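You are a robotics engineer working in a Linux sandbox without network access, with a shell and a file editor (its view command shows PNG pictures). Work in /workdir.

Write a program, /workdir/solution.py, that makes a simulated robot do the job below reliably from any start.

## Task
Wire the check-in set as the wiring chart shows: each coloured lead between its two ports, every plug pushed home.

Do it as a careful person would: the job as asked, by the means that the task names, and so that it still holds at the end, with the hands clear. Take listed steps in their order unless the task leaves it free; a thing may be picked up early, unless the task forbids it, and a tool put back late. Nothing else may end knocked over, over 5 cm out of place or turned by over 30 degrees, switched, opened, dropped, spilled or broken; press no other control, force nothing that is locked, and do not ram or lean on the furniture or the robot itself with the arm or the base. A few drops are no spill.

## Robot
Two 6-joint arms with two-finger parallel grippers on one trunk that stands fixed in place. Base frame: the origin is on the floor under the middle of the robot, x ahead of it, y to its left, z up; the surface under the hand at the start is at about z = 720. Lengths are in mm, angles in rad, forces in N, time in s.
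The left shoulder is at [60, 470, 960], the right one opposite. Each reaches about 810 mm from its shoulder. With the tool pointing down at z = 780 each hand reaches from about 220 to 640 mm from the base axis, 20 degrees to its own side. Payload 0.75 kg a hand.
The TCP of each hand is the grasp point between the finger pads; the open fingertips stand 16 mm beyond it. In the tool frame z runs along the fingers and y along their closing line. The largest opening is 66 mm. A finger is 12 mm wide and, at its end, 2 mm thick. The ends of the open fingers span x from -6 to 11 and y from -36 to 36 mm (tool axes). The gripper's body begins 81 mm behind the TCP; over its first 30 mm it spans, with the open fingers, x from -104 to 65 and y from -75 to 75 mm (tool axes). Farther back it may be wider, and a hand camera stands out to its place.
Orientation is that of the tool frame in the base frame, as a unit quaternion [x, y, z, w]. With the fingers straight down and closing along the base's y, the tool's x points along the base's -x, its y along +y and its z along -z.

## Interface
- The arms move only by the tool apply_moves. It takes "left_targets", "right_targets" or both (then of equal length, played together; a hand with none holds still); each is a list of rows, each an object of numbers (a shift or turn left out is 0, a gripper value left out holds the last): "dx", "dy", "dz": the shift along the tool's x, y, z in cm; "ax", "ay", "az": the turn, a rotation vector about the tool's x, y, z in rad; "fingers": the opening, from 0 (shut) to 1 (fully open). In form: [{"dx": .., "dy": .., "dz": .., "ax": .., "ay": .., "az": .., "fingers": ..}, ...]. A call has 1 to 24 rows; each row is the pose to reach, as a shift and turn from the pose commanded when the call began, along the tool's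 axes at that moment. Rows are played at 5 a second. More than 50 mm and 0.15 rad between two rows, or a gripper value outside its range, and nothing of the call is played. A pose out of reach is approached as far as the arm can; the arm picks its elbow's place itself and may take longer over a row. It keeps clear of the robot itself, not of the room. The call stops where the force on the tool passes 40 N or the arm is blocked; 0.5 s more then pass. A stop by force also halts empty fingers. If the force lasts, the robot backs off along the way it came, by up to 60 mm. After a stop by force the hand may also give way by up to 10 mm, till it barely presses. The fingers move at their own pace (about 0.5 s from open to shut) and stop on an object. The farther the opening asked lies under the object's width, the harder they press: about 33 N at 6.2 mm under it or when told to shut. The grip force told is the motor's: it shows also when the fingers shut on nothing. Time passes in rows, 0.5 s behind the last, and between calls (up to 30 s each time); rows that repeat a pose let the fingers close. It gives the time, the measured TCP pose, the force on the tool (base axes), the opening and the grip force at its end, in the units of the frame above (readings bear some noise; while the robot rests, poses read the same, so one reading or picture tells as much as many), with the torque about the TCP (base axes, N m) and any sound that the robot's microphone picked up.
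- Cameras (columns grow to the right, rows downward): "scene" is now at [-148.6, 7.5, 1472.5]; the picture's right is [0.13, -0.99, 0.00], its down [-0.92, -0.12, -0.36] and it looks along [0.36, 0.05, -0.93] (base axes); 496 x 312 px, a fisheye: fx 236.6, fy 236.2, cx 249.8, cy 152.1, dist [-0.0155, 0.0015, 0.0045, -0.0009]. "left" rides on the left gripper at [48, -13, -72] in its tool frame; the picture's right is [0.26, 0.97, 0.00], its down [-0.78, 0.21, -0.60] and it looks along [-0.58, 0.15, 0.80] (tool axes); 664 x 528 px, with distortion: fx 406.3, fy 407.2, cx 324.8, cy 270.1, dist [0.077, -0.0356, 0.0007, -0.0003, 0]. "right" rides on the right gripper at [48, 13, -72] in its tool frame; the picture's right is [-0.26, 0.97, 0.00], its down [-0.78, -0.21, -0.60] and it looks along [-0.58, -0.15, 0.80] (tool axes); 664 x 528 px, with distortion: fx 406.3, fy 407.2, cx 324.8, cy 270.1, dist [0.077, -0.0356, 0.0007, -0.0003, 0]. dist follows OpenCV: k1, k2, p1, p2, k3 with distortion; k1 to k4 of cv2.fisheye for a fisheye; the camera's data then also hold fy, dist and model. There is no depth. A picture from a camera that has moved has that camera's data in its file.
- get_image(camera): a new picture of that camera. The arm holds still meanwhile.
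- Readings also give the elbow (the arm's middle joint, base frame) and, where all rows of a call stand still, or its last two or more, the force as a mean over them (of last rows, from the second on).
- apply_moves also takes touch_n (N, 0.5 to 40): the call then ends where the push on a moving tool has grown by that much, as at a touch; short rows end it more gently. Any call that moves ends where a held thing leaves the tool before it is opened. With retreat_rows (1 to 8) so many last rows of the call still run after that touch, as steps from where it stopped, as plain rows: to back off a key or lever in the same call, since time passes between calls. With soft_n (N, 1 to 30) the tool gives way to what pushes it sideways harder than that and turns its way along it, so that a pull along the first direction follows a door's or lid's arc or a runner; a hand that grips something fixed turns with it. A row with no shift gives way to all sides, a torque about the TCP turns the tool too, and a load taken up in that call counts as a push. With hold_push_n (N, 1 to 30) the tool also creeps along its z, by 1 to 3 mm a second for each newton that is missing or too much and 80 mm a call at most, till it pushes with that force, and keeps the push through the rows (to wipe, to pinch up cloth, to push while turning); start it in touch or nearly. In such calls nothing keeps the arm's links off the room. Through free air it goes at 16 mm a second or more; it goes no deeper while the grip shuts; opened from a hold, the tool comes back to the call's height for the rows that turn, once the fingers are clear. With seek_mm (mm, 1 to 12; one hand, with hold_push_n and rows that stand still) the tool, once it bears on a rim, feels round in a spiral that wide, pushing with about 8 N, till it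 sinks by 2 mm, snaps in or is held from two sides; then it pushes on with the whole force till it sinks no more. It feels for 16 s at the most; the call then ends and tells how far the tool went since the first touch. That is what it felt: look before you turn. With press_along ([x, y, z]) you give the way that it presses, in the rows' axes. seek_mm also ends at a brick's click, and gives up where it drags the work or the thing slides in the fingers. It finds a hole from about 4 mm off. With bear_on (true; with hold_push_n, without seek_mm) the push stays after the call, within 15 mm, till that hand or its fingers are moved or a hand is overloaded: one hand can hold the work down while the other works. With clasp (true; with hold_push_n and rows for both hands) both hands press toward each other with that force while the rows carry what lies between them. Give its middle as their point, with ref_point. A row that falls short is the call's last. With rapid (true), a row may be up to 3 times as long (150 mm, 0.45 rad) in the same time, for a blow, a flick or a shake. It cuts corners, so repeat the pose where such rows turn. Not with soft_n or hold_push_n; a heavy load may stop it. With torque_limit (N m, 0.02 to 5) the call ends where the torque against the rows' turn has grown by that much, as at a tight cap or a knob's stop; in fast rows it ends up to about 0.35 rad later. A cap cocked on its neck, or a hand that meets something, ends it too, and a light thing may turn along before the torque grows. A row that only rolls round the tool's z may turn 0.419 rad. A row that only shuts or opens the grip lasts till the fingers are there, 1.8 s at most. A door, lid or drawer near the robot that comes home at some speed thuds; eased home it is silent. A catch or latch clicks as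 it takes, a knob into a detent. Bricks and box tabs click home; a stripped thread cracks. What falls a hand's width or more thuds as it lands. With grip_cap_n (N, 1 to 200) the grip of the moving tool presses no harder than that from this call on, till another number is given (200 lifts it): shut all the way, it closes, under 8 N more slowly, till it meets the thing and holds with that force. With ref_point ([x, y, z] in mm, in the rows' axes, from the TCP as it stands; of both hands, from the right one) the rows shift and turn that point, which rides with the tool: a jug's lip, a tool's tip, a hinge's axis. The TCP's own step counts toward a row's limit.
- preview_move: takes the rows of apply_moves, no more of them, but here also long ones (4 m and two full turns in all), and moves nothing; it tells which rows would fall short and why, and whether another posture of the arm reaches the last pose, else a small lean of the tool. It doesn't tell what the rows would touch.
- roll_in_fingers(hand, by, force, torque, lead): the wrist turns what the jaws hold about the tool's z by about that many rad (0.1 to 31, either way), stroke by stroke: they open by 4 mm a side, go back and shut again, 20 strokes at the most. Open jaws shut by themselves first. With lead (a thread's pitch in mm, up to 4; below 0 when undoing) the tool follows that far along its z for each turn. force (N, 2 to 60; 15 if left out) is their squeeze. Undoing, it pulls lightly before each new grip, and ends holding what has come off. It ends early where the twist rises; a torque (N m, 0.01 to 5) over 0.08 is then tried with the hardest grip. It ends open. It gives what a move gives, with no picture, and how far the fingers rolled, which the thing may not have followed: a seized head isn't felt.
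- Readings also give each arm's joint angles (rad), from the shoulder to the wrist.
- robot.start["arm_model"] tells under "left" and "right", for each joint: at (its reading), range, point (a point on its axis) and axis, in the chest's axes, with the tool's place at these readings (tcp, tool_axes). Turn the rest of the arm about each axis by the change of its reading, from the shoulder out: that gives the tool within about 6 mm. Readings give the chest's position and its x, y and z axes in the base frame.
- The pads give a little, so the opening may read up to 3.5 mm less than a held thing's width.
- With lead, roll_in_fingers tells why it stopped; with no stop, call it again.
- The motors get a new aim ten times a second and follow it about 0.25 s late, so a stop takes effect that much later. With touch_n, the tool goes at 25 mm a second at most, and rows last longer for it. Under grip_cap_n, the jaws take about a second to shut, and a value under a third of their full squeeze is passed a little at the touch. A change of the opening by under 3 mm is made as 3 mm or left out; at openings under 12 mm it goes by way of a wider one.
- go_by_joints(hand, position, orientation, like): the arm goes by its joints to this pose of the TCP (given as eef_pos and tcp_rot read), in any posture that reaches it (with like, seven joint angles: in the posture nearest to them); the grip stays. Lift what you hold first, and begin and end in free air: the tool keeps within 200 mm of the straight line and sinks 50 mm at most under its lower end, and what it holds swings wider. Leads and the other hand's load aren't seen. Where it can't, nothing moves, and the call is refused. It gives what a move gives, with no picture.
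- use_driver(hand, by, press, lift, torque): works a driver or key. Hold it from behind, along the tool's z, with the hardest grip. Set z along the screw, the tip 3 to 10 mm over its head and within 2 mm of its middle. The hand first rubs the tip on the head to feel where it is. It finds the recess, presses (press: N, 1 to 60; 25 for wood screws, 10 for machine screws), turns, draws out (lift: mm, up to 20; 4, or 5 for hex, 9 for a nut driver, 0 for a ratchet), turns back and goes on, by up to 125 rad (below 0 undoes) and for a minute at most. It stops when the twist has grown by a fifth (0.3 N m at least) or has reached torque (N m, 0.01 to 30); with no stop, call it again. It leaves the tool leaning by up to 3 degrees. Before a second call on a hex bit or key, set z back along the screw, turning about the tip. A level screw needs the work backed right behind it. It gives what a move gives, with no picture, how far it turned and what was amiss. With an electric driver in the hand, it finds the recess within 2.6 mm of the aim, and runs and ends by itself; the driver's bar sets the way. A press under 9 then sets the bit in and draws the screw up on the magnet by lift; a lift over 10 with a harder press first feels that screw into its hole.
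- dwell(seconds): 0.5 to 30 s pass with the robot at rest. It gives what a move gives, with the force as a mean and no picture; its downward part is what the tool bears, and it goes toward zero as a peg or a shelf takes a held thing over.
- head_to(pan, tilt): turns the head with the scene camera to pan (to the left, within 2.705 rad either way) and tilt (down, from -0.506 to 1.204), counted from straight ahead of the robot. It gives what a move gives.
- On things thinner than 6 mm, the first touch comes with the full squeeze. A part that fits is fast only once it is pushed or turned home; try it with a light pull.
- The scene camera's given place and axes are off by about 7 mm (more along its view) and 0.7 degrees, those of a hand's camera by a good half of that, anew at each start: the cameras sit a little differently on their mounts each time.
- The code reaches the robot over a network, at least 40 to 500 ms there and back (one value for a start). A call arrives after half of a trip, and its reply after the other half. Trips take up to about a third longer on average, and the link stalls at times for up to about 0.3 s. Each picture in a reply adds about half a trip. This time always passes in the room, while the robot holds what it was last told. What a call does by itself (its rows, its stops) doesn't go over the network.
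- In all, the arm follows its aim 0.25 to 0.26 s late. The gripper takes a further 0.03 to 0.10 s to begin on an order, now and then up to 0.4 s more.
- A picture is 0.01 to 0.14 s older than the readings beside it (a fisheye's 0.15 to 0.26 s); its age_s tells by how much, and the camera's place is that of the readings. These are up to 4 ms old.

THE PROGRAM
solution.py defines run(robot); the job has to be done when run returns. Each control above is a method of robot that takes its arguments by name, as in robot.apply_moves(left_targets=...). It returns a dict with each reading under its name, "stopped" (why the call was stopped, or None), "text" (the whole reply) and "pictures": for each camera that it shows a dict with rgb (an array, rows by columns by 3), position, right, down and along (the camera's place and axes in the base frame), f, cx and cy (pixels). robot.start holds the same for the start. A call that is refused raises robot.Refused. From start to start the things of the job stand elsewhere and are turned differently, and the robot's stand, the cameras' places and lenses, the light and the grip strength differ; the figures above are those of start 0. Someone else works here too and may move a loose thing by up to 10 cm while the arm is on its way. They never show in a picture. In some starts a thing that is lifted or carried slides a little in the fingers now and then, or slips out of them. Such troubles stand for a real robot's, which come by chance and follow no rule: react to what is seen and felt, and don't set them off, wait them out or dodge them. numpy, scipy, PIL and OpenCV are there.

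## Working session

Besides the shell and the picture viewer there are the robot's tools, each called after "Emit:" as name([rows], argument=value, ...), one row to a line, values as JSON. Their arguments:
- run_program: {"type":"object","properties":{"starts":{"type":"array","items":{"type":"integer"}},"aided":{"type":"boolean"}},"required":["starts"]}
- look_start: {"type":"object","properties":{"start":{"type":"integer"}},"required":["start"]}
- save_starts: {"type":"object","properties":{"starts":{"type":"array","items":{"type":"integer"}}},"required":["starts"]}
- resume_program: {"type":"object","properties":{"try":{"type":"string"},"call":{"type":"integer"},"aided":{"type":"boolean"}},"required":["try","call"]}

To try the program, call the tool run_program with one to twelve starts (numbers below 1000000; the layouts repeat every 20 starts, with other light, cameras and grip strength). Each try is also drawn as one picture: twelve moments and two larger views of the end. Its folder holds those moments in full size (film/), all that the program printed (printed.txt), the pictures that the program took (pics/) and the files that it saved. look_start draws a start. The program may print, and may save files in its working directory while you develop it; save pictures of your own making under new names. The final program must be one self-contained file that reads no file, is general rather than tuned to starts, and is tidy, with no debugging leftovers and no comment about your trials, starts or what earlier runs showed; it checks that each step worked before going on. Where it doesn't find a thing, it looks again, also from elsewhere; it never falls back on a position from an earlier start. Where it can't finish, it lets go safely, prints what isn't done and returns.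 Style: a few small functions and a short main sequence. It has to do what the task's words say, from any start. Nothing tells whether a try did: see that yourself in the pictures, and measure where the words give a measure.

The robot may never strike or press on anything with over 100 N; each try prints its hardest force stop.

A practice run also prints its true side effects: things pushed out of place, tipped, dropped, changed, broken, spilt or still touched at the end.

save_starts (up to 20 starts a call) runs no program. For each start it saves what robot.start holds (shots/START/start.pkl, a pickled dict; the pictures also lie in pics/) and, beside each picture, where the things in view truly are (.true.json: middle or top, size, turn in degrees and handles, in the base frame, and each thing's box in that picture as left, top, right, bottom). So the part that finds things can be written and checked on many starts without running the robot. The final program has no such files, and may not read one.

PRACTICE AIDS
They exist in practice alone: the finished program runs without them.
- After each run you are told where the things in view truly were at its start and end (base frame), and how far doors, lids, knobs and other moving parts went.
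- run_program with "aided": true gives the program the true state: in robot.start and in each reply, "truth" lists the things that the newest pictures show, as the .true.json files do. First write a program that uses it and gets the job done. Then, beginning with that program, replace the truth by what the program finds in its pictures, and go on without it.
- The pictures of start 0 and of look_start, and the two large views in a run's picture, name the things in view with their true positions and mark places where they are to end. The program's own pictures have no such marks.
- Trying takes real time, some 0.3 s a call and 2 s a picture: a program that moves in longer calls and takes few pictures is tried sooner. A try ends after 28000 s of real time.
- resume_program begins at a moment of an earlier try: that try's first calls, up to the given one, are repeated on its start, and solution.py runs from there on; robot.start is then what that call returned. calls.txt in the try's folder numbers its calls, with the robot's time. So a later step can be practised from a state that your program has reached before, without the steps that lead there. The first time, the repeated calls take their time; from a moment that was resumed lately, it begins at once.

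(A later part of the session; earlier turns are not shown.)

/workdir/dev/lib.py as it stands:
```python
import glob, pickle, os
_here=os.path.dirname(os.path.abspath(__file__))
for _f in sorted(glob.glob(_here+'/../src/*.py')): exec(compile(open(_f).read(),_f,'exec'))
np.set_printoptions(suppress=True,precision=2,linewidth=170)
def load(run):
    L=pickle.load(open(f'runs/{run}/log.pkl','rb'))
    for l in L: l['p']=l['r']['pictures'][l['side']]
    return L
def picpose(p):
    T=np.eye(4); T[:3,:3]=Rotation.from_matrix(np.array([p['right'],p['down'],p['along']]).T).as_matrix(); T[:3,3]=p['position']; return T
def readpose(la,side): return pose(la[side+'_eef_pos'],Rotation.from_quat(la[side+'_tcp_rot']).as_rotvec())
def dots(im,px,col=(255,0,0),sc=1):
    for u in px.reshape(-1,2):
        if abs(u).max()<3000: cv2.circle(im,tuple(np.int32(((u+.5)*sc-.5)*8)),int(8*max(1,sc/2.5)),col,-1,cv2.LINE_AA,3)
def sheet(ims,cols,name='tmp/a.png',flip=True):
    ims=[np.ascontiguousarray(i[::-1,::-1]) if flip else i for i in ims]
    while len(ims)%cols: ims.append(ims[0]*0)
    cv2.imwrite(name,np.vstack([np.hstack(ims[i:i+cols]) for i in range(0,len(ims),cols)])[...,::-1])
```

```bash
cd /workdir && cat src/h_hold.py; cat dev/log.py
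```

```text
# ---------------------------------------------------------------- handling a plug

IN_HAND = np.array([1.5, 0.5, 1.0, 0.01, 0.04, 0.015])  # how far a held plug may be off its last pose
IN_PORT = (3, 0.5, 0.4, 0.02, 0.06, 0.08)  # how far a plug in a port may be off a guess
ENTERING = ((3, 0), (6, 0.5), (9, 1.5), (12, 2.5), (15, 3))  # pushes in N, forward and down
SEATING = ((12, 3), (13, 4.5), (15, 4), (18, 6), (18, 3), (22, 6), (27, 8), (33, 8), (40, 11))


def port_pose(port, depth=0.0):
    """A plug's pose on a port's axis; at depth 0 it is home."""
    return pose((depth, PORTS[port].y, PORT_Z))


def seated_bodies(arm, seated):
    return [body for port in seated for body in plug_bodies(PORTS[port].kind, inverse(arm.camera) @ port_pose(port))]


def look(arm, seated, held=()):
    """Take a picture, and correct the arm's place by the ports that it shows."""
    near, far = arm.fingers()
    view = arm.picture().without([near])
    arm.tracker.update(view.without([far, *held, *seated_bodies(arm, seated)]), arm.angles)
    return view


def look_at_table(arm, seated):
    return Table(look(arm, seated).without(arm.fingers() + seated_bodies(arm, seated)), arm.camera)


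def before_port(port):
    return hand_pose((-85, PORTS[port].y, 85), 0, np.radians(20))


def look_at_port(arm, port, seated):
    """The plug that sticks in a port, or None."""
    colour, kind = LEADS[port], PORTS[port].kind
    arm.move(before_port(port), opening=66, pace=35)
    view, plugs = look(arm, seated | {port}).without(arm.fingers()), []
    for depth, droop in ((0, 0), (-4, 0), (-4, -0.15)):
        guess = port_pose(port, depth) @ pose(turn=(0, droop, 0))
        fit = fit_plug(view, colour, kind, inverse(arm.camera) @ guess, IN_PORT, 12)
        plugs.append(Plug(colour, kind, nudged(guess, fit.step), fit.matched.mean()))
    plug = max(plugs, key=lambda plug: plug.quality)
    return plug if plug.quality > 0.5 else None


def grasp_pose(plug, pitch, height=0.0, along=0.0, across=0.0):
    """The tool's pose with the fingertips beside a plug, or so far off that place."""
    tool = footing(plug) @ hand_pose((0, 0, 0), 0, pitch)
    spot = apply(plug.pose, (11 - plug.kind.length, 0, -plug.kind.height / 2))
    tool[:3, 3] = spot + footing(plug)[:3, :3] @ (along, across, height) - tool[:3, :3] @ FINGER[2]
    return tool


def clear_of_boxes(tool):
    """Whether the gripper's body stays above the boxes; the printer is the tall one."""
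    face = apply(tool, [(x, y, -81) for x in np.linspace(-104, 65, 9) for y in (-75, 0, 75)])
    return all((face[:, 0] < -8) | (face[:, 2] > np.where(face[:, 1] > 225, 120, 90)))


class Slide:
    """Keeps a plug's tip on a line into the boxes while it goes forward. The joints keep the lag that
    they have and never turn back; the arm is so soft that a push is an aim far beyond the port."""

    def __init__(self, hold, axis):
        self.arm, self.tip, self.mouth = hold.arm, hold.tip, axis[:3, 3]
        self.turn = hold.tool_for(axis)[:3, :3]
        self.lag, self.drift = self.arm.aim - self.arm.angles, np.zeros(3)

    @property
    def place(self):
        """Where the tip is, from the line's mouth."""
        return apply(self.arm.tool, self.tip) - self.mouth

    def aim(self, depth):
        goal = pose(self.mouth + self.drift + (depth, 0, 0) - self.turn @ self.tip)
        goal[:3, :3] = self.turn
        return self.arm.tracker.angles_for(goal, self.arm.angles) + self.lag

    def advance(self, depth):
        self.drift[1:] -= 0.35 * self.place[1:]
        self.arm.play([self.aim(depth)] * 2)

    def press(self, forward, down):
        """Push and ease off again. The fingers hold above the plug's axis, so a straight push needs
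        a downward part; more of it if the plug has begun to rear up."""
        slopes = jacobian(lambda angles: apply(self.arm.tracker.tool(angles), self.tip), self.arm.angles)[1]
        force = (forward, 0, -down) - forward * self.place * (0, 0.05, 0.1)
        rest, strain = self.aim(self.place[0] + 1), slopes.T @ force / STIFFNESS
        shares = (0.7, 1, 1, 1, 1) if forward < 20 else (1, 1, 1)
        self.arm.play([rest + share * strain for share in (*shares, 3 / forward)], rapid=True)


class Hold:
    """A plug in an arm's fingers."""

    def __init__(self, arm, plug, seated):
        self.arm, self.colour, self.kind, self.seated = arm, plug.colour, plug.kind, seated
        upright = hand_pose((0, 0, 0))
        centred = vector(upright @ inverse(arm.tool) @ plug.pose) * [1, 0, 1, 0, 1, 0]  # as the fingers set it
        self.in_tool = inverse(upright) @ nudged(np.eye(4), centred)
        self.tip = apply(self.in_tool, (self.kind.nose_length, 0, 0))
        self.slide = None

    @property
    def pose(self):
        return self.arm.tool @ self.in_tool

    def lean(self):
        """How far the hand leans when the plug is level."""
        return np.arctan2(self.in_tool[2, 0], -self.in_tool[0, 0])

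    def tool_for(self, plug):
        """The tool's pose that puts the plug there, as far as the hand may lean."""
        excess = self.lean() - np.clip(self.lean(), 0, 0.7)
        return plug @ pose((0, 0, 20 * abs(excess)), (0, excess, 0)) @ inverse(self.in_tool)

    def gripped(self):
        return abs(self.arm.opening + 1.1 - self.kind.width) < 1.0

    def firm(self):
        """Whether the plug lies well enough in the fingers to be pushed."""
        along, _, up = apply(inverse(self.in_tool), FINGER[2])
        return self.gripped() and 4 - self.kind.length < along < -10 and up < -2.5 and 0.18 < self.lean() < 0.7

    def check(self, slack=1.0):
        """Look where the plug and the ports are; tells whether the plug is seen in the fingers."""
        in_camera = inverse(self.arm.tracker.mount) @ self.in_tool
        view = look(self.arm, self.seated, plug_bodies(self.kind, in_camera, 30))
        for spread, reach in ((slack, 12), (4, 36)):
            fit = fit_plug(view, self.colour, self.kind, in_camera, IN_HAND * [spread, 1, spread, 1, spread, 1], reach)
            if fit.matched.sum() > max(8, 0.65 * fit.seen.sum()):
                self.in_tool = nudged(self.in_tool, fit.step)
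                return self.gripped()
        return False

    def lift_to(self, goal):
        """Lift the plug over the other leads, to a place above the goal."""
        above = pose((min(0, -50 - goal[0, 3]), 0, 80 - goal[2, 3])) @ goal
        rise = pose((min(0, -50 - self.pose[0, 3]), 0, 80 - self.pose[2, 3])) @ self.arm.tool
        self.arm.move(rise, self.tool_for(above), pace=18)
        self.check(2)

    def line_up(self, axis):
        """Bring the tip to 20 mm before a mouth, going forward at the end."""
        return all(self.arm.move(self.tool_for(axis @ pose((-back - self.kind.nose_length, 0, 0))), pace=12)
                   and self.check() and self.firm() for back in (32, 20))

    def feel_tip(self, port):
        """One camera can't tell well how far off the plug is, so touch the plate above the hole with it."""
        axis = pose((0, 0, 5.5)) @ port_pose(port)
        if not self.line_up(axis):
            return False
        self.tip = apply(self.in_tool, (self.kind.nose_length, 0, 0))
        slide = Slide(self, axis)
        for depth in np.arange(-17, 4.1, 3):
            slide.advance(depth)
        slide.press(5, 0)
        if not (self.check() and self.firm()):
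            return False
        ray = apply(self.in_tool, (-self.kind.length / 2, 0, 0)) - self.arm.tracker.mount[:3, 3]
        tip = apply(self.in_tool, (self.kind.nose_length, 0, 0))
        error = apply(self.arm.tool, tip)[0]
        self.tip, self.felt = tip - ray * error / (self.arm.tool[0, :3] @ ray), self.in_tool
        return self.back_off() and abs(error) < 6

    def back_off(self):
        self.arm.play([self.arm.angles + self.arm.lag[:6]] * 2)
        return self.arm.move(pose((-12, 0, 0)) @ self.arm.tool, pace=4, free=False)

    def unmoved(self):
        """Whether the plug still lies in the fingers as when its tip was felt."""
        before, now = (apply(inverse(self.arm.tracker.mount) @ matrix, body_corners(self.kind))
                       for matrix in (self.felt, self.in_tool))
        return np.linalg.norm(unit(before) - unit(now), axis=1).max() < 0.01

    def enter(self, port):
        """Creep along the port's axis; tells whether the nose has gone into the hole."""
        if not (self.line_up(port_pose(port)) and self.unmoved()):
            return False
        self.slide = Slide(self, port_pose(port))
        for count, depth in enumerate(np.arange(-18, 3.1, 1.4)):
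            self.slide.advance(depth)
            if count in (4, 10) and not (self.check() and self.unmoved()):
                return False
        for push in ENTERING:
            self.slide.press(*push)
            if self.slide.place[0] > 2 or self.arm.snapped:
                return True
        self.back_off()
        return False

    def insert(self, port):
        """Carry the plug to a port and set its nose in."""
        self.arm.snapped = False
        self.lift_to(port_pose(port))
        return any(self.firm() and self.feel_tip(port) and self.enter(port) for _ in range(4))

    def push_home(self):
        """Push harder and harder, until the plug snaps home or gives way in the fingers, and let go.
        Tells whether it snapped."""
        for push in SEATING:
            depth, _, rise = self.slide.place
            if self.arm.snapped or not self.gripped() or depth > self.kind.nose_length + 2.5 or abs(rise) > 3:
                break
            self.slide.press(*push)
        if self.arm.snapped and self.gripped():
            self.slide.press(16, 3)  # the catch may take just short of the end
        self.arm.play([self.arm.angles + self.arm.lag[:6]] * 2)
        let_go(self.arm, self.kind)
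        return self.arm.snapped

    def put_down(self, goal):
        if self.gripped():
            self.lift_to(goal)
            self.arm.move(self.tool_for(pose((0, 0, 15)) @ goal), pace=12)
            self.check()
            self.arm.move(self.tool_for(goal), pace=5, free=False)
        let_go(self.arm, self.kind)


def let_go(arm, kind):
    """Open the fingers and draw them up and back."""
    arm.grip(kind.width + 14)
    arm.move(pose((-8, 0, 25)) @ arm.tool, pose((-25, 0, 65)) @ arm.tool, pace=12)


def grasp(arm, plug, seated):
    """Shut the fingers on a plug. Gives the hold, or None."""
    hold = Hold(arm, plug, seated)
    arm.grip(0)
    if hold.gripped():
        return hold
    let_go(arm, plug.kind)
    return None


def survey(arm, plug, pitch, seated):
    """Look at a lying plug from close by; where cords seem to be near it, from its sides as well.
    Gives the plug and these cords, or None if it is gone."""
    tables, fits = [], []
    arm.move(grasp_pose(plug, min(pitch, 0.2), 100, -40), opening=66)
    for lean, along, across in ((pitch, -34, 0), (0.1, -14, 30), (0.1, -14, -30)):
        if not arm.move(grasp_pose(plug, lean, 52, along, across), opening=66):
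            continue
        tables.append(look_at_table(arm, seated))
        fits.append(next((other for other in tables[-1].plugs(set(LEADS) - seated) if other[:2] == plug[:2]
                          and np.linalg.norm(middle(other) - middle(plug)) < 15), None))
        if any(fits):
            best = max(filter(None, fits), key=lambda fit: fit.quality)
            cords = cords_round([(table, fit or best) for table, fit in zip(tables, fits)])
            if room(cords, plug.kind, Landing(0, 0, 0, plug.kind.width + 16)) >= ROOMY:
                break
    return (best, cords) if any(fits) else None


def choose_landing(arm, plug, cords, pitch):
    """The best place within reach to come down, so that no other cord gets between the fingers."""
    for landing, _ in sorted(landings(plug.kind), key=lambda way: way[1] - room(cords, plug.kind, way[0])):
        tool = grasp_pose(plug, pitch, landing.height, landing.along, landing.across)
        if apply(tool, FINGER[1])[0] < -8 and clear_of_boxes(tool) and arm.ease(tool) > -0.08:
            return landing
    return Landing(0, 0, 0, plug.kind.width + 9)


def refit(arm, plug, seated, spread):
    """The plug as a new picture shows it, if it shows it well."""
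    fit = fit_plug(look(arm, seated), plug.colour, plug.kind, inverse(arm.camera) @ plug.pose,
                   (spread, spread, 0.7, 0.01, 0.01, 0.03 * spread), 7 * spread)
    return plug._replace(pose=nudged(plug.pose, fit.step)) if fit.matched.sum() > max(10, fit.seen.sum() / 2) else plug


def pick_up(arm, plug, pitch, seated):
    """Come down by a lying plug, looking again on the way, and take it. Gives the hold, or None."""
    found = survey(arm, plug, pitch, seated)
    if not found:
        return None
    plug, cords = found
    along, across, height, opening = choose_landing(arm, plug, cords, pitch)
    arm.move(grasp_pose(plug, pitch, 52, along, across), opening=opening, pace=12)
    goal = grasp_pose(plug, pitch, max(19, height), along, across)
    arm.move(goal, pace=8)
    arm.settle(goal, 1.2, 2)
    plug = refit(arm, plug, seated, 3)
    if along or height:
        goal = grasp_pose(plug, pitch, height + 2, along)
        arm.move(grasp_pose(plug, pitch, height + 2, along, across), goal, pace=6, free=False)
        arm.grip(plug.kind.width + 16)
        arm.settle(goal, 2, 2)
        arm.move(grasp_pose(plug, pitch, 2), pace=6, free=False)
    for hops in ((-2,), (4, -2), (4, -2)):
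        arm.move(*(grasp_pose(plug, pitch, hop) for hop in hops), pace=6, free=False)
        plug = refit(arm, plug, seated, 2)
        goal = grasp_pose(plug, pitch, -2)
        if all(abs((arm.tool - goal)[:3, 3] @ footing(plug)[:3, :3]) < (2.2, 3, 3.8)):
            break
    hold = grasp(arm, plug, seated)
    if hold:
        arm.move(pose((-5, 0, 25)) @ goal, pace=8)
        hold.check()
    return hold


def take_in_port(arm, plug, port, pitch, seated):
    """Take hold of a plug that hangs part way in its port, ready to push it. Gives the hold, or None."""
    goal = grasp_pose(plug, pitch, -3)
    behind = pose((-10, 0, 0)) @ goal
    arm.move(pose((0, 0, 25)) @ behind, opening=plug.kind.width + 14)
    look(arm, seated | {port})
    arm.move(behind, goal, pace=5)
    hold = grasp(arm, plug, seated)
    if hold:
        arm.snapped = False
        hold.check()
        hold.tip = apply(inverse(arm.tool), (plug.pose[0, 3] + plug.kind.nose_length, PORTS[port].y, PORT_Z))
        hold.slide = Slide(hold, port_pose(port))
    return hold
import pickle, traceback, time as _time
np.set_printoptions(suppress=True,precision=1,linewidth=200)
LOG=[]; CALLS=[]; TXT=open('log.txt','w'); ST=dict(k=-1,n=0,truth=None,t=0)
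NAMES={USB_C:'C',USB_A:'A',LAN:'LAN',DC:'DC'}
def say(*a): print(f"[{ST['n']}]",*a,file=TXT,flush=True)
def deg(M):
    v=vector(M); return np.r_[v[:3],np.degrees(v[3:])]
class Spy:
    def __init__(s,r): s.r=r; s.start=r.start
    def __getattr__(s,k):
        f=getattr(s.r,k)
        if k=='Refused': return f
        def g(**kw):
            out=f(**kw); ST['n']+=1; ST['k']+=k=='get_image'; ST['t']=out.get('time_s',ST['t'])
            ST['force']=[out.get(s+'_contact_force') for s in ('left','right')]
            if out.get('truth'): ST['truth']=out['truth']
            ex=[l for l in out['text'].split('\n') if not l.startswith(('left_','right_','chest','head','time','left joints','right joints','stops so far'))] if k!='get_image' or out['text']!='taken' else []
            if ex: say('   REPLY',' | '.join(ex)[:330])
            return out
        return g
def wrap(owner,name,after):
    f=owner[name] if isinstance(owner,dict) else getattr(owner,name)
    def g(*a,**k):
        n=ST['n']; r=f(*a,**k); after(r,n,*a,**k); return r
    if isinstance(owner,dict): owner[name]=g
    else: setattr(owner,name,g)
G=globals()
def a_play(r,n,arm,aims,opening=None,**o):
    CALLS.append(dict(n=ST['n'],side=arm.side,aims=np.array(aims),q=arm.angles.copy(),lag=arm.lag.copy(),force=ST.get("force"),tool=arm.tool,stopped=arm.stopped))
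wrap(Arm,'play',a_play)
def a_update(r,n,tr,view,angles): ST['m']=r
wrap(Tracker,'update',a_update)
def a_look(r,n,arm,seated,held=()):
    LOG.append(dict(n=ST['n'],k=ST['k'],side=arm.side,tool=arm.tool,mount=arm.tracker.mount,opening=arm.opening,seated=set(seated),truth=ST['truth'],m=ST['m'],angles=arm.angles,aim=arm.aim,force=ST.get("force"),state=arm.tracker.state,fits=[]))
wrap(G,'look',a_look)
def a_fit(r,n,view,colour,kind,c,spread,reach):
    ST['fit']=(int(r.matched.sum()),int(r.seen.sum()))
    if spread is not LYING: LOG[-1]['fits'].append((colour,tuple(kind),nudged(c,r.step),ST['fit']))
wrap(G,'fit_plug',a_fit)
def a_check(r,n,h,slack=1):
    arm=h.arm; v=deg(h.pose@pose((h.kind.nose_length,0,0))); p=min(PORTS.values(),key=lambda p:abs(p.y-v[1])); v[1]-=p.y; v[2]-=PORT_Z
    LOG[-1]['held']=h.in_tool
    say('  nose',v,'in',deg(hand_pose((0,0,0),0,ST['pitch'])@h.in_tool),ST['fit'],len(LOG[-1]['fits']),'m',ST['m'],r,h.firm(),'w',arm.opening,truth_x(h))
wrap(Hold,'check',a_check)
def truth_x(h):
    T=[t for t in ST['truth'] or [] if t['name']==h.colour+' plug']
    if not T: return ''
    b=h.arm.tracker.base(h.arm.tracker.state); o=np.array([481 if b[0,3]<506 else 531,-50 if b[1,3]>-75 else -100,720])
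    c=apply(h.pose,[(h.kind.nose_length-h.kind.length-10)/2,0,0]); t=min(T,key=lambda t:np.linalg.norm(t['centre']-o-c))
    return f"truth {t['centre']-o} est {c} tilt {t['tilt']}"
def a_feel(r,n,h,port):
    d=h.arm.tool[:3,:3]@(h.tip-apply(h.in_tool,(h.kind.nose_length,0,0))); say('FELT',port,r,d); ST['pushes'].append(f"f{d[0]:.1f}" if r else 'nofeel')
wrap(Hold,'feel_tip',a_feel)
def a_enter(r,n,h,port):
    say('ENTER',port,r); ST['pushes'].append(f"in@{ST.get('F')}" if r else f"NOIN@{ST.get('F')}")
wrap(Hold,'enter',a_enter)
def a_push(r,n,h):
    e=ST['e']; say('PUSHED',h.arm.snapped); ST['pushes'].append(f"{'ok' if h.arm.snapped else 'NO'}@{ST.get('F0') if h.arm.snapped else ST.get('F')}{'s'*sum(bool(c['stopped']) for c in CALLS if c['n']>n)}/{e[0]-h.kind.nose_length:.1f},{e[2]:.1f}")
wrap(Hold,'push_home',a_push)
def a_adv(r,n,s,depth):
    e=s.place; ST['F']=0; CALLS[-1].update(e=e,depth=depth,drift=s.drift.copy())
    if depth>-5: say('   creep',round(depth,1),e,s.drift[1:])
wrap(Slide,'advance',a_adv)
def a_press(r,n,s,force,down):
    e=ST['e']=s.place; ST['F0']=ST.get('F'); ST['F']=force; CALLS[-1].update(e=e,F=force,down=down,drift=s.drift.copy(),mouth=s.mouth); say('   press',force,down,e,np.degrees(Rotation.from_matrix(s.arm.tool[:3,:3]@s.turn.T).as_rotvec()),s.arm.opening)
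wrap(Slide,'press',a_press)
def a_meas(r,n,arm,port,seated):
    v=deg(inverse(port_pose(port))@r.pose) if r else None; say('MEASURE',port,v,r and round(r.quality,2)); ST['pushes'].append(f"x{v[0]:.1f}" if r else 'xNONE')
wrap(G,'look_at_port',a_meas)
wrap(G,'take_in_port',lambda r,n,*a:(say('RETAKE',r is not None),ST['pushes'].append('retake' if r else 'noretake')))
wrap(Hold,'put_down',lambda r,n,h,spot: (say('PUT',deg(spot)[[0,1,5]]),ST['pushes'].append('put')))
def a_search(r,n,job):
    say('OVER',dict(job.over)); say('SEARCH from',n,[(p.colour[0]+NAMES[p.kind],deg(p.pose)[[0,1,5]].round().astype(int).tolist(),round(float(p.quality),2)) for p in job.plugs])
    if len(job.pairs())<len(job.open_ports()): ST['pushes'].append(f'missing{len(job.open_ports())-len(job.pairs())}')
wrap(Job,'search',a_search)
def a_land(r,n,arm,plug,cords,pitch):
    say('LAND',r,len(cords),room(cords,plug.kind,r)); LOG[-1].update(cords=cords,plug=tuple(plug[:1])+(tuple(plug.kind),plug.pose),landing=tuple(r))
    if r[:3]!=(0,0,0) or room(cords,plug.kind,r)<ROOMY: ST['pushes'].append(f"L({r[0]:.0f},{r[1]},{r[2]:.0f},{r[3]:.0f})r{room(cords,plug.kind,r):.0f}")
wrap(G,'choose_landing',a_land)
wrap(G,'refit',lambda r,n,arm,plug,seated,spread: say('  refit',ST['fit'],deg(inverse(plug.pose)@r.pose),'tips',apply(inverse(footing(r))@arm.tool,FINGER[2])))
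def a_rev(r,n,job,ports):
    if ports is LEADS: print('review',*ST['pushes'][ST['shown']:],flush=True)
wrap(Job,'review_all',a_rev)
_pick=pick_up
def pick_up(arm,plug,pitch,seated,*a):
    ST['pitch']=pitch; ST['what']=f"[{ST['n']}] {arm.side[0]}{np.degrees(pitch):.0f} {plug.colour[0]}{NAMES[plug.kind]} {deg(plug.pose)[[0,1,5]].round().astype(int).tolist()}"
    say('PICK',ST['what']); r=_pick(arm,plug,pitch,seated,*a); say('PICKED',r is not None,arm.opening,ST['fit'])
    if r is None: ST['pushes'].append('nopick')
    return r
_adv=Job.advance
def advance(job):
    ST['pushes']=[]; ST['what']='-'; s=set(job.seated); _adv(job); ST['shown']=len(ST['pushes']); print(ST['what'],*ST['pushes'],*(job.seated-s)); say('DONE',ST['what'],*ST['pushes'],*(job.seated-s))
Job.advance=advance
wrap(Arm,'calibrate',lambda r,n,arm: say('CAL',arm.side,r))
wrap(Tracker,'acquire',lambda r,n,tr,v,a: say('ACQ',r,tr.state[:3]))
_run=run
def run(robot):
    try: _run(Spy(robot))
    except Exception: traceback.print_exc(file=TXT); print(traceback.format_exc()[-600:])
    finally:
        print('calls',ST['n'],'t',ST['t'],'cpu',round(_time.process_time())); pickle.dump(LOG,open('log.pkl','wb')); pickle.dump(CALLS,open('calls.pkl','wb')); TXT.close()
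```

```bash
cd /workdir && ls; ls dev; ls tries 2>/dev/null | tail -20; cat dev/t14.py dev/t21.py dev/vv.py dev/top.py dev/ed.py dev/build.py; nproc; free -g
```

```text
dev
pics
runs
shots
solution.py
src
start0
tmp
ba0.py
ba1.py
ba2.py
ba3.py
ba4.py
base0.py
build.py
col.py
col2.py
common.py
crop.py
det0.py
e1.py
e2.py
e3.py
e4.py
ed.py
err.py
fing.py
fing2.py
fing3.py
fk.py
geo.py
hys.py
ins.py
kin0.py
kp.py
kp2.py
lib.py
log.py
mont.py
mont2.py
mont3.py
mosaic.py
plan.py
push.py
rect.py
replay.py
rig.py
show.py
t1.py
t10.py
t11.py
t12.py
t13.py
t14.py
t15.py
t16.py
t17.py
t18.py
t19.py
t2.py
t20.py
t21.py
t22.py
t3.py
t4.py
t5.py
t6.py
t7.py
t8.py
t9.py
top.py
top0.py
tr.py
tru.py
v.py
vcalls.py
vlog.py
vm.py
vv.py
x1.py
import sys; sys.path.insert(0,'dev')
from v import *
import time
# t14.py run n,n,n colour x y ... : cords round a plug from logged looks
def table(run,L,n):
    l=L[min(k for k in L if k>=n)]; v,p=getview(run,l); cam=l['tool']@l['mount']
    return Table(v.without(finger_bodies(l['mount'],l['opening'])+[x for s in l['seated'] for x in plug_bodies(PORTS[s].kind,inverse(cam)@port_pose(s))]),cam),p
def draw(cords,kind,ld=None,sc=3):
    im=np.full((136*sc,94*sc,3),255,np.uint8); P=lambda x,y:(int((47-y)*sc),int((56-x)*sc))
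    for x,y,z in cords[np.argsort(cords[:,2])]: cv2.rectangle(im,P(x+1,y+1),P(x-1,y-1),(int(z*5.5),0,int(255-z*5.5)),-1)
    cv2.rectangle(im,P(0,kind.width/2),P(-kind.length,-kind.width/2),(0,160,0),2)
    if ld: xc=15.5-kind.length+ld[0]; cv2.rectangle(im,P(xc+6,ld[1]+ld[3]/2+2),P(xc-6,ld[1]-ld[3]/2-2),(0,0,0),2)
    return im
if __name__=='__main__':
    ims=[]
    for spec in sys.argv[1:]:
        run,ns,col,x,y=spec.split(':'); L=getlog(run); T=[table(run,L,int(n)) for n in ns.split(',')]; t0=time.time()
        fits=[next((p for p in t.plugs(set(LEADS)) if p.colour==col and np.hypot(*(p.pose[:2,3]-(int(x),int(y))))<20),None) for t,_ in T]
        best=max(filter(None,fits),key=lambda f:f.quality); cords=cords_round([(t,f or best) for (t,_),f in zip(T,fits)])
        W=sorted(landings(best.kind),key=lambda w:w[1]-room(cords,best.kind,w[0]))
        print(spec,[f and round(f.quality,2) for f in fits],len(cords),[(tuple(w[0]),round(room(cords,best.kind,w[0]),1)) for w in W[:2]],round(time.time()-t0,1))
        ims.append(np.hstack([cv2.resize(T[0][1]['rgb'][::-1,::-1],(513,408)),draw(cords,best.kind,W[0][0])]))
    sheet(ims,2,flip=False)
import sys; sys.path.insert(0,'dev')
from v import *
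from t14 import table
# t21.py cols run:a:b:x:y:colour ... : crops round a spot in all looks a..b that show it, with mask
def crops(run,a,b,x,y,col,mx=99):
    L=getlog(run); out=[]
    for n in L:
        if not a<=n<=b: continue
        t,p=table(run,L,n); c=apply(t.to_camera,(x,y,6)); u=t.view.project(c)
        if c[2]<30 or not (20<u[0]<644 and 20<u[1]<508) or not t.view.clear[int(u[1]),int(u[0])]: continue
        s=int(406/c[2]*60); im=p['rgb'].copy(); im[t.view.clear==0]//=2
        m=t.masks['orange' if col=='red' else col]; im2=im.copy(); im2[cv2.morphologyEx(m,cv2.MORPH_GRADIENT,np.ones((2,2)))>0]=255
        P=[q for q in t.plugs(list(LEADS)) if q.colour==col and np.hypot(*(middle(q)[:2]-(x,y)))<30]
        for q in P: k=t.to_camera@q.pose; dots(im2,t.view.project(apply(k,outline(q.kind,k)[:,0])),(255,255,0),1)
        im=cv2.resize(cv2.getRectSubPix(im2,(s,s),tuple(u)),(200,200),interpolation=cv2.INTER_CUBIC); im=np.ascontiguousarray(im[::-1,::-1])
        cv2.putText(im,f"{n} "+' '.join(f"{q.quality:.2f}/{np.degrees(vector(q.pose)[5]):.0f}" for q in P),(3,14),0,.5,(0,255,255),2); out.append(im)
        if len(out)>=mx: break
    return out
if __name__=='__main__':
    ims=[]
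    for s in sys.argv[2:]:
        r,a,b,x,y,c,*m=s.split(':'); ims+=crops(r,int(a),int(b),int(x),int(y),c,*map(int,m))
    sheet(ims,int(sys.argv[1]),flip=False)
import sys; sys.path.insert(0,'dev')
from v import *
# vv.py cols scale size run:n,n ... 
cols=int(sys.argv[1]); sc=float(sys.argv[2]); sz=int(sys.argv[3]); ims=[]
for spec in sys.argv[4:]:
    run,ns=spec.split(':'); L=getlog(run)
    for i in map(int,ns.split(',')):
        l=L[min(k for k in L if k>=i)]; v,p=getview(run,l); cam=l['tool']@l['mount']
        im=cv2.resize(p['rgb'],None,fx=sc,fy=sc,interpolation=cv2.INTER_CUBIC if sc>1 else cv2.INTER_AREA)
        if not os.environ.get('RAW'):
            near=apply(inverse(cam),PORT_EDGES[:,0]); dots(im,v.project(near[near[:,2]>30]),(255,0,255),sc)
            for col,k,c,m in sorted(l['fits'],key=lambda f:f[3][0])[-1:]: dots(im,v.project(apply(c,outline(Kind(*k),c)[:,0])),(255,255,0),sc)
        if sz:
            u=v.project(apply(inverse(l['mount']),[-10,0,16])); im=cv2.getRectSubPix(im,(int(sz*sc),int(sz*sc)),tuple(u*sc))
        im=np.ascontiguousarray(im[::-1,::-1]); cv2.putText(im,f"{run[9:]}:{l['n']} m{l['m']}",(5,18),0,.6,(0,255,255),2); ims.append(im)
sheet(ims,cols,flip=False)
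import sys,re; sys.path.insert(0,'dev')
from v import *
# top.py run cols scale [idx...] : mosaic from above of each search
def mosaic(run,L,ns,sc=1.0,x0=-300,x1=20,y0=-450,y1=430):
    X,Y=np.meshgrid(np.arange(x1,x0,-1/sc),np.arange(y1,y0,-1/sc),indexing='ij'); G=np.stack([X,Y,0*X+4],-1)
    out=np.zeros(X.shape+(3,),np.uint8); best=np.full(X.shape,1e9)
    for n in ns:
        l=L[n]; v,p=getview(run,l); cam=l['tool']@l['mount']; v=v.without(finger_bodies(l['mount'],l['opening']))
        px=v.project(apply(inverse(cam),G)).astype(np.float32)
        ok=cv2.remap(v.clear,px,None,cv2.INTER_NEAREST)>0
        d=np.where(ok,np.hypot(Y-cam[1,3],0.3*(X-cam[0,3]))/cam[2,3],1e9); m=d<best
        out[m]=cv2.remap(p['rgb'],px,None,cv2.INTER_LINEAR)[m]; best=np.minimum(best,d)
    for q in PORTS.values(): cv2.circle(out,(int((y1-q.y)*sc),int(x1*sc)),3,(255,0,255),-1)
    return out
if __name__=='__main__':
    run=sys.argv[1]; L=getlog(run); cols=int(sys.argv[2]); sc=float(sys.argv[3]); ims=[]
    S=[(int(m[2]),int(m[1])) for m in (re.match(r'\[(\d+)\] SEARCH from (\d+)',l) for l in open(f'runs/{run}/log.txt')) if m]
    for k,(a,b) in enumerate(S):
        if len(sys.argv)>4 and str(k) not in sys.argv[4:]: continue
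        im=mosaic(run,L,[n for n in L if a<n<=b],sc); cv2.putText(im,f"{k}: {b}",(5,18),0,.6,(0,255,255),2); ims.append(im)
    sheet(ims,cols,flip=False)
def sub(f,a,b):
    f='/workdir/'+f; s=open(f).read(); assert s.count(a)>=1,(f,a); open(f,'w').write(s.replace(a,b))
def cut(f,a,b,new):
    f='/workdir/'+f; s=open(f).read(); i=s.index(a); j=s.index(b,i) if b else len(s); open(f,'w').write(s[:i]+new+s[j:])
import sys,glob
s=''.join(open(f).read() for f in sorted(glob.glob('/workdir/src/*.py')))
for t in sys.argv[1:]: s+='\n\n'+open(t).read()
open('/workdir/solution.py','w').write(s); print(len(s.splitlines()),'lines')
2
               total        used        free      shared  buff/cache   available
Mem:               3           0           3           0           0           3
Swap:              0           0           0
```

```bash
cd /workdir && ls runs | tail -30; cat dev/v.py dev/plan.py; df -h . | tail -1; for r in runs/017*; do echo == $r; cut -c1-200 $r/printed.txt | head -14; done
```

```text
014_start0
014_start1
014_start2
014_start3
015_start1
015_start3
016_start10
016_start11
016_start12
016_start13
016_start14
016_start15
016_start4
016_start5
016_start6
016_start7
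016_start8
016_start9
017_start16
017_start17
017_start18
017_start19
017_start21
017_start23
017_start26
017_start27
017_start28
017_start31
017_start32
017_start33
import sys; sys.path.insert(0,'dev')
from lib import *
import json
def getview(run,l):
    names=sorted([f[:-4] for f in glob.glob(f'runs/{run}/pics/*.png') if not os.path.basename(f).startswith('000')],key=lambda f:int(os.path.basename(f).split('_')[0]))
    b=names[l['k']] if 'k' in l else names[[int(x.split()[0]) for x in open(f'runs/{run}/calls.txt') if 'get_image' in x].index(l['n'])]; p=json.load(open(b+'.json')); p['rgb']=np.ascontiguousarray(cv2.imread(b+'.png')[...,::-1]); return View(p),p
def getlog(run): return {l['n']:l for l in pickle.load(open(f'runs/{run}/log.pkl','rb'))}
if __name__=='__main__':
    # v.py run cols scale size idx...
    run=sys.argv[1]; L=getlog(run); cols=int(sys.argv[2]); sc=float(sys.argv[3]); sz=int(sys.argv[4]); ims=[]
    for i in map(int,sys.argv[5:]):
        l=L[min(k for k in L if k>=i)]; v,p=getview(run,l); cam=l['tool']@l['mount']
        im=cv2.resize(p['rgb'],None,fx=sc,fy=sc,interpolation=cv2.INTER_CUBIC)
        if not os.environ.get('RAW'):
            near=apply(inverse(cam),PORT_EDGES[:,0]); dots(im,v.project(near[near[:,2]>30]),(255,0,255),sc)
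            for col,k,c,m in l['fits'][-1:]: dots(im,v.project(apply(c,outline(Kind(*k),c)[:,0])),(255,255,0),sc)
        if sz:
            u=v.project(apply(inverse(l['mount']),[-10,0,16])); im=cv2.getRectSubPix(im,(int(sz*sc),int(sz*sc)),tuple(u*sc))
        im=np.ascontiguousarray(im[::-1,::-1]); cv2.putText(im,f"{l['n']}",(5,18),0,.6,(0,255,255),2); ims.append(im)
    sheet(ims,cols,flip=False)
import sys,re,time; sys.path.insert(0,'dev')
from v import *
from t14 import table
for run in sys.argv[1:]:
    L=getlog(run); k=int(run.split('start')[1])%20
    S=[(int(m[2]),int(m[1])) for m in (re.match(r'\[(\d+)\] SEARCH from (\d+)',l) for l in open(f'runs/{run}/log.txt')) if m]
    a,b=S[0]; ns=[n for n in L if a<n<=b]
    class R: start=pickle.load(open(f'shots/{k}/start.pkl','rb'))
    R.start.setdefault('text','')
    Arm.park=lambda s:None; job=Job(R); found=[]
    for n in ns:
        t=table(run,L,n)[0]; job.over.update(t.crossings()); found+=t.plugs(list(LEADS)); job.arms[L[n]['side']=='right'].tracker.state=L[n]['state']
    job.plugs=distinct(found); out=[]
    while job.open_ports() and len(out)<14:
        steps=[s for p in job.pairs() for s in job.steps(*p)]
        if not steps: out.append('STUCK'); break
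        s=min(steps,key=lambda s:s.cost); job.tries[s.port]+=1; h=job.hurdles(s.plug,s.port); job.plugs=[p for p in job.plugs if p is not s.plug]
        out.append(f"{s.plug.colour[0]}{middle(s.plug)[1]:.0f}{'>' if s.direct else '~'}{PORTS[s.port].y:.0f}{'!'*h}:{np.degrees(s.pitch):.0f}({s.cost:.0f})")
        if s.direct: job.seated.add(s.port)
        else: job.plugs.append(s.plug._replace(pose=pose((-45,PORTS[s.port].y,6),(0,0,-0.4*(s.port=='POWER')))))
    print(k,[f'{a[0]}>{b[0]}' for a,b in job.over],*out)
/dev/vda        252G  6.2G   75G   8% /
== runs/017_start16
[42] l30 gA [-82, 82, 14] f0.7 in@6 ok@18/1.0,-0.9 x-0.0 USB 1
[134] l30 gC [-116, 210, 15] f0.1 in@9 ok@12/1.0,-0.1 x0.0 PRINTER
[212] r30 bLAN [-63, -31, 2] f1.2 in@3 ok@13/1.3,-0.7 x0.1 LAN 2
[290] r30 bLAN [-59, -163, 1] f0.3 in@3 ok@13/0.8,-0.2 x-0.7 DOOR LOCKS
[368] r20 rDC [-126, -356, -27] f0.7 in@6 ok@12s/0.8,-0.4 x-0.5 POWER
[441] r30 rDC [-66, -238, -26] f1.9 in@6 ok@13/1.6,-0.7 x-0.5 DC IN
[514] r30 oA [-72, 16, 12] f1.6 in@6 ok@15/1.2,-0.9 x0.0 USB 2
[585] l30 oC [-102, 145, 11] f-0.0 in@15 ok@15/1.0,-0.4 x0.5 KEY WRITER
review x-0.2 x-0.3 x-0.2 x-0.4 x-0.0 x-0.5 x-0.4 x-0.4
All leads are plugged in.
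calls 665 t 1024.8 cpu 48
== runs/017_start17
[41] r30 rDC [-90, -186, 2] f1.7 in@3 ok@13s/1.6,-1.2 x-0.4 DC IN
[118] r16 rDC [-82, -322, -33] f0.3 in@6 ok@12s/1.6,0.9 x-0.1 POWER
[191] l30 gC [-37, 207, -13] f0.4 in@9 ok@12/0.6,-0.5 x-0.1 PRINTER
[266] l30 gA [-70, 78, -25] f0.8 in@9 ok@15/1.3,-0.3 x-0.3 USB 1
[345] r30 oA [-19, 33, -2] f1.4 in@6 ok@18/1.0,-0.7 x-0.1 USB 2
[425] l30 oC [-16, 166, 0] f0.1 in@12 ok@15/0.6,-0.1 x0.1 KEY WRITER
[502] r30 bLAN [-68, -13, 0] f1.3 in@3 ok@13s/1.4,-0.7 x-0.1 LAN 2
[569] r30 bLAN [-67, -145, 1] f0.6 in@3 ok@13/1.2,-0.4 x0.1 DOOR LOCKS
review x-0.5 x-0.0 x-0.2 x-3.7 retake NO@33ss/4.8,1.4 x-3.3 retake NO@27ss/4.1,1.4 x-4.7 retake NO@27s/2.9,-1.3 x0.1 x-0.5 x1.0 x-0.7
[718] r30 bLAN [32, -60, -3] nopick
- missing1 x-0.8 LAN 2
review x-0.2 x-0.0 x-0.4 x-0.9 x-0.2 x-0.4 x-0.5 x-0.8
All leads are plugged in.
calls 777 t 1006.1 cpu 53
== runs/017_start18
[42] l30 gC [-111, 355, 22] f-0.2 in@9 ok@12/0.9,-0.6 x-0.7 PRINTER
[120] r16 rDC [-41, -341, -11] f1.0 in@9 ok@13s/1.1,-0.9 x-0.2 POWER
[195] l30 gA [-62, 232, 23] f0.7 in@9 ok@13s/0.6,-1.0 x-0.9 USB 1
[272] r30 bLAN [-42, -38, 16] f-0.5 in@3 ok@12s/0.5,0.2 x-0.5 DOOR LOCKS
[347] r30 bLAN [-77, 83, 47] L(-4,0,0,32)r5 f0.7 in@3 ok@13/1.2,-0.3 x0.3 LAN 2
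[427] l35 oC [-19, 28, -12] L(-42,0,0,14)r5 f0.6 in@9 ok@13/1.0,-0.3 x-1.8 KEY WRITER
[504] r35 oA [-67, -101, -48] f1.2 in@6 ok@18s/1.4,-0.6 x0.2 USB 2
[573] r30 rDC [-15, -212, -12] nopick
[595] r30 rDC [-15, -213, -12] nopick
[617] r30 rDC [-15, -213, -12] L(0,0,0,29)r4 nopick
[643] r30 rDC [-16, -212, -12] L(0,0,0,29)r4 f1.4 in@9 ok@13/1.4,-1.0 x-0.1 DC IN
review x-0.6 xNONE x-0.4 x-0.4 x-0.0 x-0.2 x-1.1 x-0.9
[738] r30 bLAN [-34, -175, -32] f-0.8 in@3 ok@12/0.6,-0.0 x-0.7 DOOR LOCKS
review x-0.6 x-0.7 x0.1 x-0.4 x-0.3 x-0.4 x-0.4 x-1.0
== runs/017_start19
[43] r30 rDC [-39, -200, -7] f1.8 in@6 ok@18/1.6,-1.0 x-0.4 DC IN
[136] r20 rDC [-54, -334, -32] f0.9 in@3 ok@12s/1.3,-0.9 x-0.6 POWER
[208] l30 gC [-91, 235, 1] f-0.1 in@9 ok@12/0.5,-0.5 x-0.3 PRINTER
[283] l30 gA [-73, 104, -23] f0.3 in@6 ok@18/0.9,-0.6 x-0.2 USB 1
[360] l30 oA [-66, 20, -20] f1.2 in@6 ok@13/0.8,-0.7 x-0.7 USB 2
[450] l30 oC [-27, 146, -21] f-0.1 in@9 ok@13/0.5,-0.4 x-0.3 KEY WRITER
[523] r30 bLAN [-97, -25, 5] f1.5 in@3 ok@15/1.4,-1.0 x-0.4 LAN 2
[590] r30 bLAN [-86, -157, 1] f0.8 in@3 ok@13/1.5,-0.7 x-0.4 DOOR LOCKS
review x-0.7 x-0.3 x-0.7 x-0.4 x0.1 x-0.2 x-0.8 x-0.6
All leads are plugged in.
calls 670 t 797.9 cpu 51
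== runs/017_start21
[41] r25 bLAN [-61, -56, -1] f0.5 in@3 ok@13s/1.2,-0.9 x-0.6 DOOR LOCKS
[132] l30 gC [-181, 219, 24] put
[178] r30 rDC [-124, -135, -5] L(0,0,0,29)r0 f1.4 in@6 ok@12/1.4,-0.6 x-0.0 DC IN
[276] r20 rDC [-136, -271, -33] f0.6 in@6 ok@12s/1.3,-0.8 x0.4 POWER
[363] l30 oC [-60, 169, -2] f-0.3 in@15 ok@18/0.7,-0.9 x0.8 KEY WRITER
[455] l30 gC [-189, 215, 25] f-0.5 in@9 ok@12/0.8,-0.5 x-0.7 PRINTER
[539] l35 gA [-123, 87, -34] f0.5 in@9 ok@27s/1.3,-1.0 x-0.6 USB 1
[618] r30 oA [-66, 14, -17] f1.0 in@9 ok@13/1.3,-0.4 x0.1 USB 2
[688] r25 bLAN [-67, 81, 49] L(0,0,0,32)r0 f1.2 in@3 ok@15s/1.3,-0.6 x0.3 LAN 2
review x0.1 x-0.3 x-0.2 x0.1 x-0.1 x-0.3 x-0.8 x-0.6
All leads are plugged in.
calls 773 t 1042.6 cpu 65
== runs/017_start23
[42] l35 gA [-34, 199, -5] f0.2 in@6 ok@15s/1.0,-0.3 x-0.3 USB 1
[121] l35 gC [-22, 332, 30] f-0.5 in@12 ok@12/1.0,-0.5 x-0.1 PRINTER
[216] r30 oC [-101, 54, 20] put
[252] r16 rDC [-75, -335, -13] f1.3 in@6 ok@15s/1.8,-0.6 x0.4 POWER
[330] r30 rDC [-45, -207, -13] f0.8 NOIN@5 f1.0 in@6 ok@13s/0.9,0.4 x-0.3 DC IN
[429] r30 bLAN [-118, -178, -16] f0.5 in@6 ok@13/1.4,-0.7 x-0.2 DOOR LOCKS
[504] r30 bLAN [-69, -4, 13] f-0.5 NOIN@5 f1.2 in@3 ok@15/1.5,-0.7 xNONE
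[626] r30 oA [-37, -66, -14] missing1 L(0,0,0,33)r0 nopick
[685] r30 oA [-37, -66, -14] missing1 L(0,0,0,33)r0 nopick
[743] l30 oC [-76, 179, 25] missing1 f0.1 in@9 ok@15/0.9,-0.2 x0.4 KEY WRITER
[845] r30 oA [-39, -66, -33] missing1 L(0,0,0,33)r0 nofeel f1.2 NOIN@0 nofeel nofeel put
[977] r30 oA [-74, 8, -28] missing1 f1.4 in@6 ok@15/1.8,-0.7 x0.3 USB 2
- missing1 x-3.4 retake NO@18ss/0.2,-0.2 x0.0 LAN 2
review x-0.2 x-0.7 x-0.3 x-0.0 x0.1 x-0.1 x0.5 x-0.0
== runs/017_start26
[44] l30 oC [-39, 121, -33] f-0.2 NOIN@15 f-0.1 in@15 ok@12s/0.8,-0.1 x-0.7 KEY WRITER
[197] r30 oA [-112, 11, -33] missing1 L(-16,0,0,33)r5 f0.7 in@9 ok@13s/1.2,-0.5 x0.4 USB 2
[301] l35 gA [-10, 268, 1] f0.6 in@6 ok@18/1.5,-0.6 x-0.7 USB 1
[380] r30 bLAN [-39, 0, -16] f0.9 in@6 ok@18/0.8,-0.1 xNONE
[489] r16 rDC [-13, -339, 2] missing1 f0.3 in@3 ok@12s/1.0,0.6 x0.1 POWER
[592] r30 rDC [-18, -209, -6] missing2 L(0,0,0,29)r4 f1.6 in@6 ok@15s/1.7,-1.1 x0.1 DC IN
[701] r30 bLAN [-76, -125, 1] missing1 L(0,0,0,32)r0 f-0.7 in@3 ok@13s/-0.0,-0.1 x-0.2 DOOR LOCKS
- missing1 xNONE x-0.1 LAN 2
- xNONE
- missing1 xNONE
- xNONE
- xNONE
- xNONE
- xNONE
== runs/017_start27
[42] l30 oC [-53, 73, 2] put
[104] l30 gA [-86, 241, -13] missing1 f0.5 in@6 ok@13/1.5,-0.7 x0.2 USB 1
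[197] l35 gC [-60, 370, 47] f-0.2 in@6 ok@12/0.9,-0.6 x0.1 PRINTER
[272] r30 bLAN [-18, -157, 1] put
[309] r16 rDC [-8, -243, 6] f1.0 in@3 ok@13s/1.2,-1.0 x0.3 POWER
[385] r30 rDC [-24, -112, 8] f1.7 in@3 ok@13/1.6,-0.7 x0.3 DC IN
[458] l30 oC [-45, 182, 17] f-0.1 in@12 ok@12/0.9,-0.5 x0.8 KEY WRITER
[531] r30 bLAN [-41, -191, -14] f0.7 in@3 ok@13/1.2,-0.7 x0.2 DOOR LOCKS
[597] r30 oA [-48, -62, -19] f0.7 in@9 ok@13/1.3,-1.0 x0.2 USB 2
- missing1 xNONE
- missing1 xNONE
- missing1 xNONE
- missing1 xNONE
- missing1 xNONE
== runs/017_start28
[42] l30 gC [-77, 255, 4] nofeel nofeel nofeel f-0.9 in@9 ok@12s/0.2,-0.3 x-0.3 PRINTER
[160] r8 rDC [-72, -331, 1] put
[194] r16 rDC [-41, -302, 5] f0.7 NOIN@5 f1.3 in@3 ok@13s/1.7,-0.2 x0.5 POWER
[290] r30 rDC [-75, -199, 1] f1.8 NOIN@5 f1.7 NOIN@5 f1.7 in@6 ok@15/1.8,-1.0 x0.1 DC IN
[408] r30 bLAN [-83, -46, -3] f0.6 in@3 ok@13/1.2,-0.9 x-0.2 DOOR LOCKS
[497] r30 bLAN [-75, 88, 45] f0.5 in@3 ok@13s/1.0,-0.6 x0.0 LAN 2
[583] l30 gA [-65, 122, -14] f0.4 in@6 ok@13/1.0,-0.8 x-0.1 USB 1
[658] l30 oC [-55, 46, 20] f-0.4 in@9 ok@15/1.0,-0.4 x0.7 KEY WRITER
[730] r30 oA [-15, -78, -34] nopick
[745] r30 oA [-15, -78, -34] nopick
[760] r30 oA [-15, -78, -34] nopick
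[771] r30 oA [-15, -78, -34] nopick
[786] r30 oA [-15, -78, -34] nopick
[801] r30 oA [-15, -78, -34] nopick
== runs/017_start31
[43] r30 bLAN [-14, -55, -7] f1.1 in@3 ok@15/1.4,-1.1 x0.3 LAN 2
[135] r20 bLAN [-29, -186, -7] f1.0 in@3 ok@13s/1.2,-1.1 x-0.0 DOOR LOCKS
[213] r30 oA [-72, 41, 18] f1.3 in@9 ok@15/1.1,-0.6 x0.2 USB 2
[291] l30 oC [-113, 167, 15] f-0.0 NOIN@15 f0.1 NOIN@15 f0.1 in@12 ok@18/0.9,-0.3 x0.0 KEY WRITER
[464] r16 rDC [-115, -113, 28] f1.5 in@3 ok@13s/1.5,-1.0 x0.1 DC IN
[540] r16 rDC [-60, -241, -6] f1.0 in@3 ok@12s/0.9,-0.8 x0.4 POWER
[610] l30 gA [-44, 98, 5] f1.1 in@9 ok@13/1.2,-0.7 x-0.1 USB 1
[680] l30 gC [-55, 230, 5] f-0.3 in@9 ok@13/0.9,-0.5 x-0.3 PRINTER
review x-0.1 x0.4 x-0.2 x-0.9 x0.1 x0.1 x-0.1 x0.4
All leads are plugged in.
calls 762 t 902.0 cpu 51
== runs/017_start32
[43] r30 bLAN [-52, -41, -16] f0.3 in@3 ok@13/0.6,-0.6 x0.0 DOOR LOCKS
[120] l30 oC [-78, 154, -5] f-0.3 in@12 ok@12s/0.4,-0.0 x-0.4 KEY WRITER
[197] r35 oA [-83, 5, -16] f1.0 in@9 ok@22/0.9,-0.9 x0.0 USB 2
[279] r35 bLAN [-18, 91, 41] L(0,0,0,32)r0 nopick
[312] r35 bLAN [-21, 86, 42] L(0,0,0,32)r0 nopick
[359] r35 bLAN [-21, 86, 43] f0.3 in@3 ok@13s/1.0,-0.6 x0.3 LAN 2
[438] l30 gA [-48, 226, 29] f1.0 in@9 ok@13/1.1,-0.5 x0.1 USB 1
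[515] l30 gC [-113, 343, 47] f-0.1 in@9 ok@12s/2.2,0.6 x0.2 PRINTER
[585] r20 rDC [-26, -345, 20] f0.7 in@6 ok@13s/1.6,-0.8 x0.2 POWER
[652] r30 rDC [-72, -225, -2] f1.0 in@6 ok@18/1.7,-1.1 x-0.0 DC IN
review x-0.4 x-0.4 x0.0 x-0.1 xNONE x-0.2 x-0.2 x0.2
[743] r35 oA [-57, -110, -50] L(-42,0,0,14)r5 f1.0 in@9 ok@18/0.6,-0.8 x-0.6 USB 2
review x-3.3 retake NO@22sssss/7.7,0.9 x0.1 x-0.8 x0.1 x-0.6 x-0.6 x-0.1 x-0.3 x-0.1
All leads are plugged in.
== runs/017_start33
[42] l30 oC [-8, 32, -29] f-0.3 in@12 ok@12/0.7,-0.0 x-0.3 KEY WRITER
[121] r30 oA [-96, -89, -45] f0.9 in@6 ok@15/1.1,-0.8 x-0.2 USB 2
[201] r30 bLAN [-31, -25, 2] f0.5 in@3 ok@15s/1.2,-0.7 xNONE
[306] r16 rDC [-31, -338, 31] missing1 f1.2 in@3 ok@13ss/1.3,-1.2 x0.1 POWER
[412] r25 rDC [-100, -230, 6] missing1 f1.1 in@6 ok@13/1.9,-0.9 xNONE
[516] r35 bLAN [-14, -158, 7] missing2 f0.0 in@3 ok@15s/1.3,-0.6 x-0.4 DOOR LOCKS
[614] l30 gA [-74, 118, -3] missing2 f0.7 in@6 ok@13/1.2,-0.3 x-0.2 USB 1
[716] l30 gC [-65, 251, 7] missing2 f-0.9 in@9 ok@12/0.9,-0.5 x-0.4 PRINTER
- missing2 x-0.6 x-0.6 DC IN LAN 2
review x-0.5 x-0.2 x-0.5 x-0.2 x-0.1 x-0.2 x0.0 x-0.3
All leads are plugged in.
calls 834 t 1050.8 cpu 70
```

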